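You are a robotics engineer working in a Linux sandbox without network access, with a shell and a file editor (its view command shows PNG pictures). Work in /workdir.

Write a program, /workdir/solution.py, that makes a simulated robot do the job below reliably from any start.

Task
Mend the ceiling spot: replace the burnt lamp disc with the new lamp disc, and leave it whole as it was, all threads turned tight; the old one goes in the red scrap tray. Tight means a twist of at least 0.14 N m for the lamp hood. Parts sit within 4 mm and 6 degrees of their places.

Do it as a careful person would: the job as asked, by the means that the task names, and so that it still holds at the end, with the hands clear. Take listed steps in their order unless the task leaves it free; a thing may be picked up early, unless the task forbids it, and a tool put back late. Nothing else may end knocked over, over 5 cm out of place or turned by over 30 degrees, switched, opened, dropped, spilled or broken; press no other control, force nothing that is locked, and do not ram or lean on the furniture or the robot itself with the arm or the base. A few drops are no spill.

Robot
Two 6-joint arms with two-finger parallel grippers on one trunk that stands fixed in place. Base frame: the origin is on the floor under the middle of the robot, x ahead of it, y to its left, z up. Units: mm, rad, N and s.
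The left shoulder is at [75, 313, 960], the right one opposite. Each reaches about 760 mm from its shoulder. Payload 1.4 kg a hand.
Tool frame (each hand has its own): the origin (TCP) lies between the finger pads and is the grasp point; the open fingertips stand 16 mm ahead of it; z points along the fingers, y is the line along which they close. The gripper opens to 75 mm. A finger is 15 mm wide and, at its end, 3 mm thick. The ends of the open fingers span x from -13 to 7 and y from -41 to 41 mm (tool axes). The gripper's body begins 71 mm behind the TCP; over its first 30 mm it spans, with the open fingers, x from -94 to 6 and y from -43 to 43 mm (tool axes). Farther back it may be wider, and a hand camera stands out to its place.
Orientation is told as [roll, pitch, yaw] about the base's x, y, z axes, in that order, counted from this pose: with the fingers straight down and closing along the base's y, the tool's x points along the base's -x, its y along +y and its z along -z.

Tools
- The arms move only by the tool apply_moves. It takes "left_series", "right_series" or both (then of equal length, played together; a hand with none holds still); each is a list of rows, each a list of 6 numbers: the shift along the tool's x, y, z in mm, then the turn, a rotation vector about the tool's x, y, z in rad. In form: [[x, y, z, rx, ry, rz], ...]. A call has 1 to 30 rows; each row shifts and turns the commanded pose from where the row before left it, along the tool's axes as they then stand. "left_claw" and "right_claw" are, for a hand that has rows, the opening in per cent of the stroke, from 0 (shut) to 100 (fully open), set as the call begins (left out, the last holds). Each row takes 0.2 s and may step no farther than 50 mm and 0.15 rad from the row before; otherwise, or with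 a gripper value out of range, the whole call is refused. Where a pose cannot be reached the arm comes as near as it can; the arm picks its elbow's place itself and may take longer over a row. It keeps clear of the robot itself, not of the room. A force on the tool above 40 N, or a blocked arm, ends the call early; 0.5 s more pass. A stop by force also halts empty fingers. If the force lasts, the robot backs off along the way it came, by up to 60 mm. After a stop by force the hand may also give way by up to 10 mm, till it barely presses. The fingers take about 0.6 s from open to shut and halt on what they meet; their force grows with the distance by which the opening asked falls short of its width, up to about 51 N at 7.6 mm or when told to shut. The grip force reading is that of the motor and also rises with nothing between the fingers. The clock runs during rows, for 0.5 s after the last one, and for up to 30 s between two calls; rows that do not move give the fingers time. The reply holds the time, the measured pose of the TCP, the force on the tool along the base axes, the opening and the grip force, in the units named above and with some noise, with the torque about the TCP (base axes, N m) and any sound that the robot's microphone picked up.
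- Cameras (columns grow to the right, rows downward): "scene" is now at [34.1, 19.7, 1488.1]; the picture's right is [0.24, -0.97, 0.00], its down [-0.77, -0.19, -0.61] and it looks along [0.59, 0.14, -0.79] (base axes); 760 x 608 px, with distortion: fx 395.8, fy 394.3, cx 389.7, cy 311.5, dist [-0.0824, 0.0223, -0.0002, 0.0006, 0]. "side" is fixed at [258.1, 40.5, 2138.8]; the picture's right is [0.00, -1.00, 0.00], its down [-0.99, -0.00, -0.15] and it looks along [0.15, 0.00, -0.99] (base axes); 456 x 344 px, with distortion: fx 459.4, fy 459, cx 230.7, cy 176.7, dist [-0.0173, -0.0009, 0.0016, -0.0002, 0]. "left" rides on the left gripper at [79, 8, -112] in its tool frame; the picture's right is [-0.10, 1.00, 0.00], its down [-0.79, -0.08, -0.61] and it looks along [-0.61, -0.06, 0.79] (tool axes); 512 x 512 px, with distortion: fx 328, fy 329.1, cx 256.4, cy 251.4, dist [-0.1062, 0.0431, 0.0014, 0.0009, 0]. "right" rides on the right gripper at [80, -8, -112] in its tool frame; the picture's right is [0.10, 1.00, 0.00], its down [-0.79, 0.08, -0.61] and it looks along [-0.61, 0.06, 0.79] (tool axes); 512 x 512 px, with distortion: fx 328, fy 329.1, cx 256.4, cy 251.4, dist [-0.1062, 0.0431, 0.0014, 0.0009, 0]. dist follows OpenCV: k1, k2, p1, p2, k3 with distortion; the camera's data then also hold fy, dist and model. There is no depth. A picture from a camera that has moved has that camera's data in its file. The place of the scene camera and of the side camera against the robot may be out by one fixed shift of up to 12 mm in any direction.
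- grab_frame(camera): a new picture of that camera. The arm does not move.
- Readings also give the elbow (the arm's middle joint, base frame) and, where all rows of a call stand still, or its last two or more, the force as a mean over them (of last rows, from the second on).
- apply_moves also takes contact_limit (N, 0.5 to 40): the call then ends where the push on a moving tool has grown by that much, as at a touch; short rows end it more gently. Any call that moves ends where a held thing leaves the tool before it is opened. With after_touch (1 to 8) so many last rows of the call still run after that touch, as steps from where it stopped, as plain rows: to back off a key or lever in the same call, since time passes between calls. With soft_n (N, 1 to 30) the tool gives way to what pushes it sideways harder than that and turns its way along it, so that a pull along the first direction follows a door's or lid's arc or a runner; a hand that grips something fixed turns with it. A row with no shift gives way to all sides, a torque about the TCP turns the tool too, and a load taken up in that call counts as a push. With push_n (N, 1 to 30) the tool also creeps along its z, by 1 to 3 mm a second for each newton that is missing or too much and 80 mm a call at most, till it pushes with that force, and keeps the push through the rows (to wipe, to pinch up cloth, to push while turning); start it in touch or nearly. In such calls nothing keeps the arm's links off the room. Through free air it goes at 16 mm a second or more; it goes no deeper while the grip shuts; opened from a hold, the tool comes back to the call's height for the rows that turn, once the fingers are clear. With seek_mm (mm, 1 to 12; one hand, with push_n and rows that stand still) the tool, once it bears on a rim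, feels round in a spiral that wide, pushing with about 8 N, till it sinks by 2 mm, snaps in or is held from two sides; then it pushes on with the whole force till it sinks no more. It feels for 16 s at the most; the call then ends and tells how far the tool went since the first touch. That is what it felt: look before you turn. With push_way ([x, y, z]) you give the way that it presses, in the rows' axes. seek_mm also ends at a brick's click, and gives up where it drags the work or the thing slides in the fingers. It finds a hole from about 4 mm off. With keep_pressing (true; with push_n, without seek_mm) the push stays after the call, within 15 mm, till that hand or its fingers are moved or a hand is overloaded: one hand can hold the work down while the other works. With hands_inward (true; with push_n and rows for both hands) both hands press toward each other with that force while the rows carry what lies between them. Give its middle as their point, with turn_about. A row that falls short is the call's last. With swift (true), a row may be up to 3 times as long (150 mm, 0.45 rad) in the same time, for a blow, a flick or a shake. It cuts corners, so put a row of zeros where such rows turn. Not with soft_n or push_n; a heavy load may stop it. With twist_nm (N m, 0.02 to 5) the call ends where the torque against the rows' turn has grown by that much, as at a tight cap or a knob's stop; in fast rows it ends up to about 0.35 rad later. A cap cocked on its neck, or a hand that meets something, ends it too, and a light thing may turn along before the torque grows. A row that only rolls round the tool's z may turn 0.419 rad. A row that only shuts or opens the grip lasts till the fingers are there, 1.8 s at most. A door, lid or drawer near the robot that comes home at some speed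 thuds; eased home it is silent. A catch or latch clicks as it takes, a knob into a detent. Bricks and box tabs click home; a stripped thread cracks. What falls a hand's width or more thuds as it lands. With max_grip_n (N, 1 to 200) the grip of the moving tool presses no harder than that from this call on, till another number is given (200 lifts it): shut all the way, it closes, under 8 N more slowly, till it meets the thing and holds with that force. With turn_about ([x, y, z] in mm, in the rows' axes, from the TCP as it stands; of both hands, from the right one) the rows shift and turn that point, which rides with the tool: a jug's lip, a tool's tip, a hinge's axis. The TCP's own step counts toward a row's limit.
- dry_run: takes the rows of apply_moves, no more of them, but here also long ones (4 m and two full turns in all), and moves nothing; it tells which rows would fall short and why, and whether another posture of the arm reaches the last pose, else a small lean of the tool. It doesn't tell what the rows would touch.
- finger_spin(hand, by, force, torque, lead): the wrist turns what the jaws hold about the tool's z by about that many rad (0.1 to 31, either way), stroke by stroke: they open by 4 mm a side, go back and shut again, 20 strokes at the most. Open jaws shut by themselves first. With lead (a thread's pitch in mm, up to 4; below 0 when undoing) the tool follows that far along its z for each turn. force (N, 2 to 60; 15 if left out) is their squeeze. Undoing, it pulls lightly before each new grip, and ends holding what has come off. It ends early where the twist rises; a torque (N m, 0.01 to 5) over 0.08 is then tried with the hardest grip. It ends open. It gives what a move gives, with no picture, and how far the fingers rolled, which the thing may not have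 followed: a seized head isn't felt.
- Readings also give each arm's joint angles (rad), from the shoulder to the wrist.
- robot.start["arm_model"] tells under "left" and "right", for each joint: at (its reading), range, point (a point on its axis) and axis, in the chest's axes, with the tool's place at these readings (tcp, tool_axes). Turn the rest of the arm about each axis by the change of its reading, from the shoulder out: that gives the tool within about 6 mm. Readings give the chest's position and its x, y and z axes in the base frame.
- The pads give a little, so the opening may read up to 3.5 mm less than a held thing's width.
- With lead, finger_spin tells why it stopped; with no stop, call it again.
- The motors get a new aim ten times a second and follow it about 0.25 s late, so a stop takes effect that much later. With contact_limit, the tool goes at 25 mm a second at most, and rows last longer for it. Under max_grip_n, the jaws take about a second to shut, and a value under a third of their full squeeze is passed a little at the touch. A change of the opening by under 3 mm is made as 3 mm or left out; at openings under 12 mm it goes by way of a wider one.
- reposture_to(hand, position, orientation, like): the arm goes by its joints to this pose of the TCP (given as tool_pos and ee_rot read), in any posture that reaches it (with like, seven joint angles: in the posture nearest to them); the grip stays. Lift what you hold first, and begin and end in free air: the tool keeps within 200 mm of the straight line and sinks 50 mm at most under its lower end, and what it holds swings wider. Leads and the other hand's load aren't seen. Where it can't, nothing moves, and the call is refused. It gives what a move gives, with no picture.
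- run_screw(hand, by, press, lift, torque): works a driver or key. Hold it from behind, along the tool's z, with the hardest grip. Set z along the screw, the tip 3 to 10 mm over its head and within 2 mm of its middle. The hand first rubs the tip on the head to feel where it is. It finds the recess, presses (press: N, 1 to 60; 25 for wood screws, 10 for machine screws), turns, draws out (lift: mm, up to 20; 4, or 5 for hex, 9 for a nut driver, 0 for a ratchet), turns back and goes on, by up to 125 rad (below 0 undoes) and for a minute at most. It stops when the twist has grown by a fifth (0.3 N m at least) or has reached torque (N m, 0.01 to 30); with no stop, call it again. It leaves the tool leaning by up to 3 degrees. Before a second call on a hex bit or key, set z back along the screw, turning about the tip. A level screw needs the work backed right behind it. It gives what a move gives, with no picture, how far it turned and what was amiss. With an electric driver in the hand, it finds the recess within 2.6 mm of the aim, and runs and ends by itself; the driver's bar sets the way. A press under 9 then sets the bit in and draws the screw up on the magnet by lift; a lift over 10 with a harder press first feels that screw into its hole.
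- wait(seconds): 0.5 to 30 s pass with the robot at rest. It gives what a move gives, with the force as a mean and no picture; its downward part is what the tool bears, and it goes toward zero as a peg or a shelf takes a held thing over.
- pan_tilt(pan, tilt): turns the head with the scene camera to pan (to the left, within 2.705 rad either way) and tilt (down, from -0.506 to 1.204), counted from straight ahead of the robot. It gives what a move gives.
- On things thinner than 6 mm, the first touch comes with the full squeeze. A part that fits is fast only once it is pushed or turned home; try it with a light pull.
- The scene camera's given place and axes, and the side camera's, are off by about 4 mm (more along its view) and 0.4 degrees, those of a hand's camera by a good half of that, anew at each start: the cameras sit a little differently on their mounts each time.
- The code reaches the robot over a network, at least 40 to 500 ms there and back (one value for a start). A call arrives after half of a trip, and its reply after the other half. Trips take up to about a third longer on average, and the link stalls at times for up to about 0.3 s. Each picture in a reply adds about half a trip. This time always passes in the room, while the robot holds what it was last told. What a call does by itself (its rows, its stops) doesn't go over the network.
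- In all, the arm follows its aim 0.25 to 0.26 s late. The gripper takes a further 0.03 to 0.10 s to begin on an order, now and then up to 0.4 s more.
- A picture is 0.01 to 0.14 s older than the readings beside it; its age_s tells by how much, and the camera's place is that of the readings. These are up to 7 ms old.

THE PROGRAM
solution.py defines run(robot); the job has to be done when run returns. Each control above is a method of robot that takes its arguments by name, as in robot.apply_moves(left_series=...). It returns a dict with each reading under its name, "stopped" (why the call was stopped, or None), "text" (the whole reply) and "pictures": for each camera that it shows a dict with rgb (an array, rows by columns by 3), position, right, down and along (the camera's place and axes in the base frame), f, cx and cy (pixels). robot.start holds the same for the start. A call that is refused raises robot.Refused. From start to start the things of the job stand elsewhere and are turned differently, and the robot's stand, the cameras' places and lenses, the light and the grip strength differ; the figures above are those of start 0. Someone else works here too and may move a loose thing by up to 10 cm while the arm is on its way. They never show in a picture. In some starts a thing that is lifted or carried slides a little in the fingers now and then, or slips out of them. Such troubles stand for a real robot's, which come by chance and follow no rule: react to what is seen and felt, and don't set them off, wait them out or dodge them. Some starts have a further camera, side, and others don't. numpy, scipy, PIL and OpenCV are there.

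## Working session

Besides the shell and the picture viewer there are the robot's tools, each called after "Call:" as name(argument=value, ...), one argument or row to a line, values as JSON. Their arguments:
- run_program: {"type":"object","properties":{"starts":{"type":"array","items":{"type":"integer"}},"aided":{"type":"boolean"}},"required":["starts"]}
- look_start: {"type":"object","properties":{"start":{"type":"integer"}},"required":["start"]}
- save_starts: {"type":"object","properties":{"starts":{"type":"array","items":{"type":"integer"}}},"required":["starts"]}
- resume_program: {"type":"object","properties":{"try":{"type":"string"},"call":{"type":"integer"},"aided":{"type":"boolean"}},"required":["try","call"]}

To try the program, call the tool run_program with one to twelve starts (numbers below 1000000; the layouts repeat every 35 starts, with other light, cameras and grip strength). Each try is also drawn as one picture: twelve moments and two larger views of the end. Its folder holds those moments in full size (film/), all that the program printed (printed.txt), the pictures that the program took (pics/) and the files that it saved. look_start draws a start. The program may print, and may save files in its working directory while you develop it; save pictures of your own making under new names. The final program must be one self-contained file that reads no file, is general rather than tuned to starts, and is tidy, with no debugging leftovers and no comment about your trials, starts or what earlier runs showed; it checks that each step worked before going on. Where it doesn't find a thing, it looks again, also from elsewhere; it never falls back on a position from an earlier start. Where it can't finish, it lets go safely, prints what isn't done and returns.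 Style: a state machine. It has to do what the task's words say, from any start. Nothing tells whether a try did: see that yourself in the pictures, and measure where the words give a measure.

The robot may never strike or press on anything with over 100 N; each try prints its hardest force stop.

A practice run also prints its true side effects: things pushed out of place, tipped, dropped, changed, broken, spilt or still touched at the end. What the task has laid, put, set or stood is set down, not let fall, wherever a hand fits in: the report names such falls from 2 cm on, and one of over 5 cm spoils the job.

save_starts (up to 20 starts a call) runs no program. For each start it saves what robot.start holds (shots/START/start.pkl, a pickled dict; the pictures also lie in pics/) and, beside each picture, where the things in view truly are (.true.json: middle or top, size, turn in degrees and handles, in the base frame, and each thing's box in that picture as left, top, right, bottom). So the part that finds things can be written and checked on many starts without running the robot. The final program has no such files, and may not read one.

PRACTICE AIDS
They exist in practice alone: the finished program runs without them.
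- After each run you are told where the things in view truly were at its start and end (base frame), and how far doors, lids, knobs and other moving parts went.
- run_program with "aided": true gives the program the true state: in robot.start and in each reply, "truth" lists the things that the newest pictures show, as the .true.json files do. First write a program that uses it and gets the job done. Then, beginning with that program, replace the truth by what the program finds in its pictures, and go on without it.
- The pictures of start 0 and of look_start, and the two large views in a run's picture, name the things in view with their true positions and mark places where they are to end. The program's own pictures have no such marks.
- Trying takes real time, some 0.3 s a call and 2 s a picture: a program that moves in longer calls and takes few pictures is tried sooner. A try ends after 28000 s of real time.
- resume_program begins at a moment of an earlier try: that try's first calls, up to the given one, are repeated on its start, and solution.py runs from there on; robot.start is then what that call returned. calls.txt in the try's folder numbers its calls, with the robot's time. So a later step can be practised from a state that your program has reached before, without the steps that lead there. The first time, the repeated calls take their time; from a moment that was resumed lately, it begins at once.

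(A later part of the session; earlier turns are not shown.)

```bash
cd /workdir/dev; for f in e9 e11 e12 e13 e14 t6 t4; do echo "--- $f"; cat $f.py; done; cat ../summ2.py; cd ..; python3 summ2.py | head -80
```

```text
--- e9
def run(robot):
    robot=Spy(robot);L=load_arm(robot,'left','/workdir/runs/014_start1/L.pkl')
    foot=np.array([336.2,126.2,740.]);rad=L.bearing(foot)
    L.move(gp(foot,125,rad,.26));L.move(gp(foot,70,rad,.26),step=10);keep(L.look(),'c0');L.claw(0,20);print(L.gap);keep(L.look(),'c1')
    L.move(gp(foot,95,rad,.26),step=6);keep(L.look(),'c2');robot.tell()
    goal=np.array([440.,130,740]);r2=L.bearing(goal)
    L.move(gp(goal,95,r2,.26));L.move(gp(goal,20,r2,.26));keep(L.look(),'c3');robot.tell()
    L.move(gp(goal,2,r2,.26),step=4,free=False);print(L.pose()[0]-gp(goal,2,r2,.26)[0],L.force)
    L.claw(65);L.move(gp(goal,130,r2,.26),step=15);robot.tell();L.claw(75)
    tour(L,goal,45,'d');L.move(gp(goal,130,r2,.26));L.move(gp(foot,130,rad,.26))
    tour(L,foot,70,'e');L.move(gp(foot,100,rad,.26));L.move(gp(foot,55,rad,.26),step=10);keep(L.look(),'f0');L.claw(0,20);print(L.gap);keep(L.look(),'f1')
    L.move(gp(foot,75,rad,.26),step=6);keep(L.look(),'f2');robot.tell()
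    L.move(gp(foot,110,rad,.26));keep(L.look(),'f3')
    tray=np.array([471.,-5,744]);r3=L.bearing(tray)
    L.move(gp(tray,110,r3,.45));L.move(gp(tray,25,r3,.45));keep(L.look(),'f4');L.move(gp(tray,1,r3,.45),step=5,free=False);L.claw(58);L.move(gp(tray,130,r3,.45));robot.tell();L.claw(75)
    L.move(gp(foot,130,rad,.26));tour(L,foot,58,'g')
    disc=np.array([257.,264,740]);L.move(gp(foot,130,rad,.26));L.move(gp(disc,130,L.bearing(disc),.26));tour(L,disc,18,'h')
    robot.tell();save_arm(L,'L.pkl')
--- e11
def run(robot):
    robot=Spy(robot);L=load_arm(robot,'left','/workdir/runs/014_start1/L.pkl');L.read(robot.start);L.aim=L.motors.copy();L.way[:]=0;L.doubt[:,0,0]+=L.band**2
    foot=np.array([336.2,126.2,740.]);rad=L.bearing(foot);disc=np.array([257.,264,740]);yaw=1.0
    L.move(gp(disc+[40,0,0],140,yaw,.1));L.move(gp(disc,100,yaw,.1));L.move(gp(disc,50,yaw,.1));v=L.look();keep(v,'h0')
    b=v.find(Body(DISC,disc),12,(8,1,.003));print(b.foot,b.quality);disc=at_height(b.foot,740)
    L.move(gp(disc,3,yaw,.1),step=8);v=L.look();keep(v,'h1');b=v.find(Body(DISC,disc),4,(3,1,.003));print(b.foot,b.quality,L.pose()[0]-gp(disc,3,yaw,.1)[0])
    L.claw(0,20);v=L.look();keep(v,'h2');b=v.find(Body(DISC,disc),4,(3,1,.003));p,R=L.pose();off=R.T@(b.foot-p);ax=R.T@UP;print('held',off,L.gap,b.quality)
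    L.move(gp(disc,120,yaw,.1),step=12);R=attitude(rad,.1)
    at=lambda h,d=0:(foot+UP*h+d-R@off,R)
    L.move(at(110));L.move(at(70),step=12);v=L.look();keep(v,'h3');p,Rn=L.pose();held=v.find(Body(DISC,p+Rn@off,Rn@ax),4,(3,3,.05));print('in hand',Rn.T@(held.foot-p),Rn.T@held.axis-ax,held.quality)
    v.blockers.append(held);b=v.find(Body(BARE,foot),6,(5,1,.003));print('base',b.foot,b.quality);foot=at_height(b.foot,740);robot.tell()
    for d in ([0,0,0],[1.5,0,0],[0,1.5,0],[-2.5,0,0],[0,-2.5,0],[3.5,0,0],[0,3.5,0],[-5,0,0]):
        d=np.array(d,float)
        L.move(at(75,d),step=6);L.move(at(61,d),step=4);p,Rn=L.pose();e0=p+Rn@off-foot
        L.follow([at(h,d) for h in np.linspace(60,51,6)]);p,Rn=L.pose() if 0 else L.pose();e1=p+Rn@off-foot
        L.follow([at(51,d)]*2,press=3);p,Rn=L.pose();e2=p+Rn@off-foot;v=L.look();t=robot.true('new lamp disc');tb=robot.true('spot lamp base')
        v.blockers.append(Body(DISC,p+Rn@off,Rn@ax));b=v.find(Body(BASE,foot),6,(5,1,.003))
        print(d,e0,e1,e2,t['centre'],t['tilt'],tb['centre'],b.foot-foot);foot=at_height(b.foot,740)
    save_arm(L,'L.pkl');print(off,foot)
--- e12
def run(robot):
    robot=Spy(robot);L=load_arm(robot,'left','/workdir/runs/017_start1/L.pkl')
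    foot=np.array([335.5,126.1,740.]);rad=L.bearing(foot);off=np.array([2.79,.29,17.12]);R=attitude(rad,.1)
    at=lambda h,d=0:(foot+UP*h+d-R@off,R)
    def part(): p,Rn=L.pose();return p+Rn@off-foot
    L.move(at(66),step=4);L.move(at(62),step=4);L.move(at(51),step=3);print(part());L.claw(60);L.move(at(130),step=12);L.claw(75);robot.tell()
    def pick(shape,g,h,lean,tag,force=200):
        yaw=L.bearing(g);L.move(gp(g,130,yaw,lean));L.move(gp(g,h+50,yaw,lean));v=L.look();keep(v,tag+'0');b=v.find(Body(shape,g),8,(5,1,.003));g=at_height(b.foot,740)
        L.move(gp(g,h,yaw,lean),step=8);L.claw(0,force);v=L.look();keep(v,tag+'1');b=v.find(Body(shape,g),3,(3,1,.003));p,R=L.pose();off=R.T@(b.foot-p);ax=R.T@UP;print('held',off,L.gap,b.quality,robot.last['left_grasp_force'])
        L.move(gp(g,h+125,yaw,lean),step=12);return off,ax
    def test(shape,under,z0,z1,name,tag,ds):
        nonlocal foot
        L.move(at(125));L.move(at(z0+10),step=12);v=L.look();keep(v,tag+'2');p,Rn=L.pose();held=v.find(Body(shape,p+Rn@off,Rn@ax),4,(3,3,.05));print('in hand',Rn.T@(held.foot-p),(Rn.T@held.axis-ax)*100,held.quality)
        v.blockers.append(held);b=v.find(Body(under,foot),6,(5,1,.003));print('base',b.foot,b.quality);foot=at_height(b.foot,740);robot.tell()
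        for d in ds:
            d=np.array(d,float)
            L.move(at(z0+12,d),step=10);L.move(at(z0+3,d),step=4);e0=part()
            L.move(at(z1-1,d),step=3);e1=part()
            L.follow([at(z1-1,d)]*2,press=3);e2=part();p,Rn=L.pose();v=L.look();t=robot.true(name);tb=robot.true('spot lamp base')
            hh=v.find(Body(shape,p+Rn@off,Rn@ax),8,(5,5,.1));keep(v,tag+'t%d'%robot.n);v.blockers.append(hh);b=v.find(Body(BASE,foot),6,(5,1,.003))
            print(d,e0,e1,e2,t['centre'],t['tilt'],tb['centre'],b.foot-foot,'| seen',hh.foot-foot,np.degrees(hh.axis[:2]),round(hh.quality,2));foot=at_height(b.foot,740)
    off,ax=pick(RING,np.array([441.5,130,740]),5,.26,'i');R=attitude(rad,.26)
    test(RING,LIT,70,64,'reflector','i',([0,2,0],[2.5,0,0],[0,-3,0],[-3.5,0,0],[0,0,0]))
    L.follow([at(64)],free=False);L.claw(62);L.move(at(135),step=12);L.claw(75);robot.tell()
    off,ax=pick(HOOD,np.array([387,234.6,740]),40,.26,'j');R=attitude(rad,.26)
    test(HOOD,STACKED,109,45,'lamp hood','j',([0,2,0],[2.5,0,0],[0,-3,0],[-3.5,0,0],[0,0,0]))
    L.follow([at(45)],free=False);L.claw(75);keep(L.look(),'j3');robot.tell()
    save_arm(L,'L.pkl');print(off,foot)
--- e13
def run(robot):
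    robot=Spy(robot);L=load_arm(robot,'left','/workdir/runs/018_start1/L.pkl')
    foot=np.array([335.5,126.8,740.]);rad=L.bearing(foot)
    at=lambda a,h=82:gp(foot,h,rad+a,.26)
    def rep(tag):
        L.look();b=robot.true('spot lamp base');h=robot.true('lamp hood')
        print(tag,'T %.2f'%L.torque[2],'lag %.3f'%((L.aim-L.motors)[5]*10),'Fz %.0f'%L.force[2],'base',b['centre'][:2],b['yaw'],'hood',h['yaw'],(h['yaw']-b['yaw'])%360,h['foot_top_z'],h['tilt'])
    L.move(at(0))
    y0=robot.true('spot lamp base')['yaw']
    for k in range(10):
        L.follow([at(a) for a in np.linspace(-1.3 if k else 0,1.3,21)]);L.claw(0);L.follow([at(1.3)]*3,press=15);rep('s%d'%k)
        for a0 in (1.3,0):
            L.follow([at(a) for a in np.linspace(a0,a0-1.3,12)],press=15);rep('  ')
            if abs(robot.true('spot lamp base')['yaw']-y0)>10:break
        else:
            L.follow([at(-1.3)],free=False);L.claw(75);v=L.look();b=v.find(Body(BASE,foot),5,(5,1,.003));foot[:2]=b.foot[:2];continue
        break
    L.follow([at(a0-1.3)],free=False);L.claw(75);v=L.look();b=v.find(Body(BASE,foot),5,(5,1,.003));foot[:2]=b.foot[:2]
    L.follow([at(a) for a in np.linspace(a0-1.3,1.,21)]);save_arm(L,'L.pkl');print('saved',robot.n,foot);L.claw(0);a=1.
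    for press in (5,10,15,20,25,30):
        L.follow([at(a)]*2,press=press)
        for _ in range(5):
            a-=.04;L.follow([at(a)],press=press);rep('p%d'%press)
--- e14
def run(robot):
    T=robot.start['truth']
    for side,s in (('left',1),('right',-1)):
        A=Arm(robot,side);yaw=.8*s
        A.move((SHOULDER[side]+230*heading(yaw)+UP*70,attitude(yaw,.1)),step=45,turn=.14)
    robot.pan_tilt(pan=.15,tilt=1.0)
    r=robot.grab_frame(camera='scene');d=dict(r['pictures']['scene']);d['truth']=r['truth'];pickle.dump(d,open('scene.pkl','wb'))
--- t6
import sys,time
GRID_STEP=4.
GRID=np.stack(np.meshgrid(np.arange(100,900,GRID_STEP),np.arange(-500,640,GRID_STEP),[0.],indexing='ij'),-1)[:,:,0]
def tints(view,points):
    px=view.pixel(points);rgb=np.log(view.sample(cv2.GaussianBlur(view.rgb.astype(np.float32),(0,0),1),px)+8)
    return np.stack([rgb[...,1],rgb[...,0]-rgb[...,1],rgb[...,0]-rgb[...,2]],-1)
ims=[]
for s in [0, 3, 5, 8, 11, 14, 17, 20, 25, 30, 32]:
    d=pickle.load(open(f'../runs/021_start{s}/scene.pkl','rb'));v=View(d);T={t['name']:t for t in d['truth']}
    foot=at_height(T['spot lamp base']['centre'],740);G=GRID+UP*740;t=tints(v,G)
    r=np.linalg.norm((G-foot)[...,:2],axis=-1);ref=np.median(t[(r>55)&(r<100)],0);print(s,ref,[tints(v,np.array([T[n].get('centre',T[n].get('top'))],float)+[0,0,8]+o)[0]-ref for n,o in (('new lamp disc',[0,0,0]),('new lamp disc',[0,12,0]),('red scrap tray',[0,0,0]))])
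    e=t-ref;wood=(e[...,0]>-1.0)&(e[...,0]<.5)&(abs(e[...,1])<.1)&(abs(e[...,2])<.15)
    im=(255*(v.sample(v.rgb,v.pixel(G))/255.)**.7).astype('uint8')[...,::-1].copy();m=im.copy();m[wood]=m[wood]*.5+[0,100,0];m[~wood&(e[...,0]>-.6)]=(255,0,255)
    ims.append(cv2.resize(m[::-1,::-1],None,fx=1.7,fy=1.7))
sheet(ims,4,'/tmp/z.png')
--- t4
import re
from scipy.optimize import differential_evolution
D=pickle.load(open('../runs/016_start1/dry.pkl','rb'))
bad=np.array(['body' in d[4] for d in D]);p0=SHOULDER['left']+[200,30,30];R0=attitude(0,.1)
T=(.6,.7,.8,.9,1.)
P=np.array([[p0+(d[0]-p0)*t for t in T] for d in D]);RR=np.array([[R0@rot(rotvec(R0.T@d[1])*t) for t in T] for d in D])
def pts(loc): return (P[:,:,None]+np.einsum('ntij,kj->ntki',RR,np.array(loc,float))).reshape(len(D),-1,3)
cam=pts([[79,8,-112],[30,8,-130]]);fing=pts([[0,s*41,15] for s in(-1,1)]+[[0,s*50,-30] for s in (-1,1)]);body=pts([[x,y,z] for x in(-94,-40,8) for y in(-1*50,50) for z in (-71,-100)]);wr=pts([[-44,0,z] for z in(-120,-166)])
def dist(X,b):
    d=np.stack([X[...,0]-b[0],np.abs(X[...,1])-b[1],np.abs(X[...,2]-b[2])-b[3]],-1);a=(np.linalg.norm(d.clip(0),axis=-1)+d.max(-1).clip(max=0))
    Y=X-[60,300,0];Y[...,2]=Y[...,2]-Y[...,2].clip(880,b[8]);return np.minimum(a,np.linalg.norm(Y,axis=-1)-b[9]).min(1)
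def clear(b): return np.min([dist(cam,b)-b[4],dist(fing,b)-b[5],dist(body,b)-b[6],dist(wr,b)-b[7]],0)
def cost(b): c=clear(b);return np.logaddexp(0,np.where(bad,c,-c)/3).clip(max=4).sum()
r=differential_evolution(cost,[(140,180),(330,450),(850,900),(0,30),(0,70),(0,70),(0,70),(0,90),(900,1100),(20,90)],seed=0,maxiter=80,popsize=10,polish=False);print(r.x,r.fun)
c=clear(r.x)
for i in np.flatnonzero((c>0)==bad):print(bad[i],round(c[i]),P[i,-1].round(),np.round(D[i][2:4],2),cam[i,-2].round(),re.findall(r'short by [\d.]+ mm',D[i][4]))
import json,glob,pickle
import numpy as np
for i in range(35):
    T={}
    for f in glob.glob(f'shots/{i}/pics/*.true.json'):
        for t in json.load(open(f))['things']:
            T[(t['name'],tuple(t.get('centre',t.get('top'))))]=t
    s=pickle.load(open(f'shots/{i}/start.pkl','rb'))
    g=lambda n:[(int(k[1][0]),int(k[1][1]),int(t['yaw'])) for k,t in T.items() if k[0]==n]
    print(i,len(s['pictures']),'base',g('spot lamp base'),'new',g('new lamp disc'),'tray',g('red scrap tray'),'leaf',g('leaflet'), 'z',set(t['foot_top_z'][0] for k,t in T.items() if k[0]=='spot lamp base'), sorted(set(k[0] for k in T)-{'spot lamp base','new lamp disc','red scrap tray','scrap tray','leaflet','louvre','lamp hood','frosted lens'}))
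0 4 base [(477, 114, 31)] new [(326, 23, 172)] tray [(544, -148, -45)] leaf [(183, 749, -45), (586, 344, -52)] z {740.0} ['press top', 'pump body', 'riser pipe']
1 4 base [(350, 112, -92)] new [(260, 262, -88)] tray [(474, -7, -45)] leaf [(468, 379, -27)] z {740.0} []
2 4 base [(437, -9, -53)] new [(433, 181, -98)] tray [(583, 75, 90)] leaf [] z {740.0} ['spout']
3 4 base [(494, 135, -108)] new [(263, 152, -41)] tray [(509, -113, -45)] leaf [(147, 784, -45), (568, 346, -45)] z {740.0} ['press top', 'pump body', 'riser pipe']
4 4 base [(450, 38, -68)] new [(379, 173, 132)] tray [(615, -78, -45)] leaf [(616, 371, -34)] z {740.0} ['spout']
5 4 base [(408, 230, -86)] new [(196, 158, -41)] tray [(509, -42, -45)] leaf [(490, 399, -44)] z {740.0} ['press top', 'vent cap']
6 4 base [(390, 25, -45)] new [(338, 147, 95)] tray [(545, -78, -45)] leaf [(535, 382, -29)] z {740.0} []
7 4 base [(541, 109, -36)] new [(437, 64, 38)] tray [(651, -42, -45)] leaf [(678, 319, -25)] z {740.0} ['spout']
8 4 base [(431, 320, -25)] new [(343, 143, -46)] tray [(489, 155, -80)] leaf [(589, 423, -47)] z {740.0} ['spout', 'vent cap']
9 4 base [(369, 193, -8)] new [(254, 295, 51)] tray [(509, 28, -45)] leaf [(585, 479, -50)] z {740.0} ['riser pipe', 'spout']
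10 4 base [(528, 109, 5)] new [(261, 69, -93)] tray [(509, -113, -45)] leaf [(540, 368, -49)] z {740.0} []
11 4 base [(316, 99, -51)] new [(209, 197, 81)] tray [(509, -113, -45)] leaf [(479, 312, -33)] z {740.0} []
12 4 base [(383, 211, -45)] new [(492, 42, -80)] tray [(580, -42, -45)] leaf [(546, 377, -28)] z {740.0} ['riser pipe', 'spout', 'vent cap']
13 4 base [(458, 105, -69)] new [(300, 73, -55)] tray [(545, -148, -45)] leaf [(639, 229, -51)] z {740.0} []
14 4 base [(435, 218, -48)] new [(593, 129, 93)] tray [(615, -7, -45)] leaf [(657, 397, -52)] z {740.0} ['spout']
15 4 base [(488, 80, -87)] new [(290, 83, 77)] tray [(544, -78, -45)] leaf [(569, 291, -49)] z {740.0} []
16 4 base [(413, 135, -56)] new [(289, 371, 110)] tray [(509, -42, -45)] leaf [(500, 451, -34)] z {740.0} ['spout']
17 4 base [(503, 101, -102)] new [(476, -21, -98)] tray [(614, -119, 47)] leaf [] z {740.0} ['spout']
18 4 base [(545, 156, -135)] new [(357, 49, 162)] tray [(380, -190, -90)] leaf [] z {740.0} ['spout']
19 4 base [(468, 33, -49)] new [(324, 92, 54)] tray [(545, -148, -45)] leaf [(565, 329, -51)] z {740.0} ['riser pipe']
20 4 base [(484, 80, -75)] new [(322, 264, -172)] tray [(513, 292, -38)] leaf [(676, 451, -46)] z {740.0} []
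21 4 base [(380, 107, 4)] new [(265, 25, 85)] tray [(545, -148, -45)] leaf [(572, 271, -46)] z {740.0} ['press top']
22 4 base [(322, 141, -63)] new [(459, 181, -154)] tray [(509, -42, -45)] leaf [(591, 363, -36)] z {740.0} ['spout']
23 4 base [(514, 35, -66)] new [(342, -45, 97)] tray [(545, -148, -45)] leaf [(596, 291, -46)] z {740.0} []
24 4 base [(460, 140, -58)] new [(323, 23, -21)] tray [(544, -148, -45)] leaf [(604, 303, -43)] z {740.0} []
25 4 base [(514, 61, 24)] new [(408, 142, 54)] tray [(686, -78, -45)] leaf [] z {740.0} ['riser pipe', 'spout', 'vent cap']
26 4 base [(394, 99, -9)] new [(382, 267, -122)] tray [(509, -113, -45)] leaf [(604, 312, -53)] z {740.0} []
27 4 base [(350, 130, 0)] new [(274, 331, -103)] tray [(419, 260, 124)] leaf [(581, 388, -44)] z {740.0} ['spout']
28 4 base [(462, 197, -24)] new [(351, 269, -58)] tray [(544, -7, -45)] leaf [(577, 429, -30)] z {740.0} ['spout']
29 4 base [(422, 262, -23)] new [(302, 155, 151)] tray [(509, 28, -45)] leaf [(574, 424, -39)] z {740.0} ['spout']
30 4 base [(517, -108, -81)] new [(291, 271, -130)] tray [(376, 67, 56)] leaf [(594, 238, -35)] z {740.0} []
31 4 base [(485, 146, -88)] new [(337, 193, -60)] tray [(544, -7, -45)] leaf [(631, 390, -28)] z {740.0} ['spout']
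32 4 base [(534, 166, -43)] new [(465, 329, 133)] tray [(374, 161, 47)] leaf [(622, 413, -46)] z {740.0} ['riser pipe', 'vent cap']
33 4 base [(379, 48, -18)] new [(317, 148, -134)] tray [(474, -78, -45)] leaf [(519, 254, -53)] z {740.0} []
34 4 base [(324, 152, -42)] new [(463, -46, -82)] tray [(544, -148, -45)] leaf [(574, 242, -35)] z {740.0} []
```

View /workdir/start0/pics/000_scene.png

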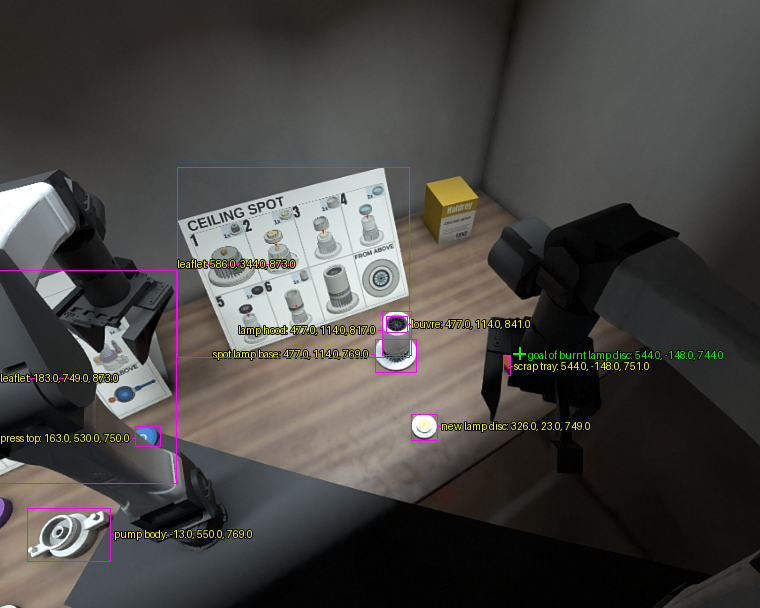

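```bash
cd /workdir; cat > /tmp/a.py <<'E'
import pickle,cv2,numpy as np
ims=[]
for s in [0,5,8,11,17,20,30,32,14]:
    d=pickle.load(open(f'runs/021_start{s}/scene.pkl','rb'));im=(255*(d['rgb']/255.)**.7).astype('uint8')[...,::-1].copy();cv2.putText(im,str(s),(5,30),0,1,(0,255,255),2);ims.append(cv2.resize(im,None,fx=.85,fy=.85))
cv2.imwrite('/tmp/z.png',np.vstack([np.hstack(ims[i:i+3]) for i in (0,3,6)]))
print({k:(v if k not in('rgb','truth') else '') for k,v in d.items()});print(d['truth'])
E
python3 /tmp/a.py; cat runs/020_start1/calls.txt | head -20; ls runs | tail -20
```

```text
{'position': array([  29.9,   11.4, 1481.6]), 'right': array([ 0.1483, -0.9889,  0.    ]), 'down': array([-0.8327, -0.1249, -0.5395]), 'along': array([ 0.5335,  0.08  , -0.842 ]), 'f': 318.1, 'cx': 389.7, 'cy': 311.5, 'fy': 316.9, 'dist': array([-0.0824,  0.0223, -0.0002,  0.0006,  0.    ]), 'model': 'radial', 'age_s': 0.042, 'rgb': '', 'truth': ''}
[{'name': 'spot lamp base', 'centre': [435.0, 218.0, 769.0], 'size': [90.0, 90.0, 58.0], 'yaw': -48.0, 'tilt': 0, 'foot_top_z': [740.0, 798.0]}, {'name': 'new lamp disc', 'centre': [593.0, 129.0, 749.0], 'size': [47.0, 47.0, 18.0], 'yaw': 93.0, 'tilt': 0, 'foot_top_z': [740.0, 758.0]}, {'name': 'frosted lens', 'centre': [435.0, 218.0, 830.0], 'size': [47.0, 47.0, 17.0], 'yaw': -48.0, 'tilt': 0, 'foot_top_z': [822.0, 839.0]}, {'name': 'louvre', 'centre': [435.0, 218.0, 841.0], 'size': [47.0, 47.0, 16.0], 'yaw': -48.0, 'tilt': 0, 'foot_top_z': [833.0, 849.0]}, {'name': 'lamp hood', 'centre': [435.0, 218.0, 817.0], 'size': [58.0, 58.0, 73.0], 'yaw': -48.0, 'tilt': 0, 'foot_top_z': [780.0, 853.0]}, {'name': 'red scrap tray', 'top': [615.0, -7.0, 744.0], 'size': [110.0, 80.0], 'yaw': -45.0}, {'name': 'spout', 'centre': [170.0, 521.0, 754.0], 'size':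 [76.0, 19.0, 28.0], 'yaw': -5.0, 'tilt': 0, 'foot_top_z': [740.0, 768.0]}, {'name': 'riser pipe', 'centre': [180.0, 612.0, 770.0], 'size': [19.0, 19.0, 60.0], 'yaw': -45.0, 'tilt': 0, 'foot_top_z': [740.0, 800.0]}, {'name': 'press top', 'centre': [233.0, 672.0, 750.0], 'size': [52.0, 52.0, 20.0], 'yaw': -45.0, 'tilt': 0, 'foot_top_z': [740.0, 760.0]}]
1 2.8 s apply_moves
2 4.9 s apply_moves
3 5.0 s grab_frame
4 6.5 s apply_moves
5 6.6 s grab_frame
6 9.7 s apply_moves
7 9.8 s grab_frame
8 11.7 s apply_moves
9 11.8 s grab_frame
10 14.7 s apply_moves
11 14.8 s grab_frame
12 17.8 s apply_moves
13 18.0 s grab_frame
14 19.8 s apply_moves
15 20.0 s grab_frame
16 23.0 s apply_moves
17 23.2 s grab_frame
18 27.1 s apply_moves
19 28.7 s apply_moves
20 29.8 s apply_moves
013_start1
014_start1
015_start1
016_start1
017_start1
018_start1
019_start1
020_start1
021_start0
021_start11
021_start14
021_start17
021_start18
021_start20
021_start25
021_start3
021_start30
021_start32
021_start5
021_start8
```

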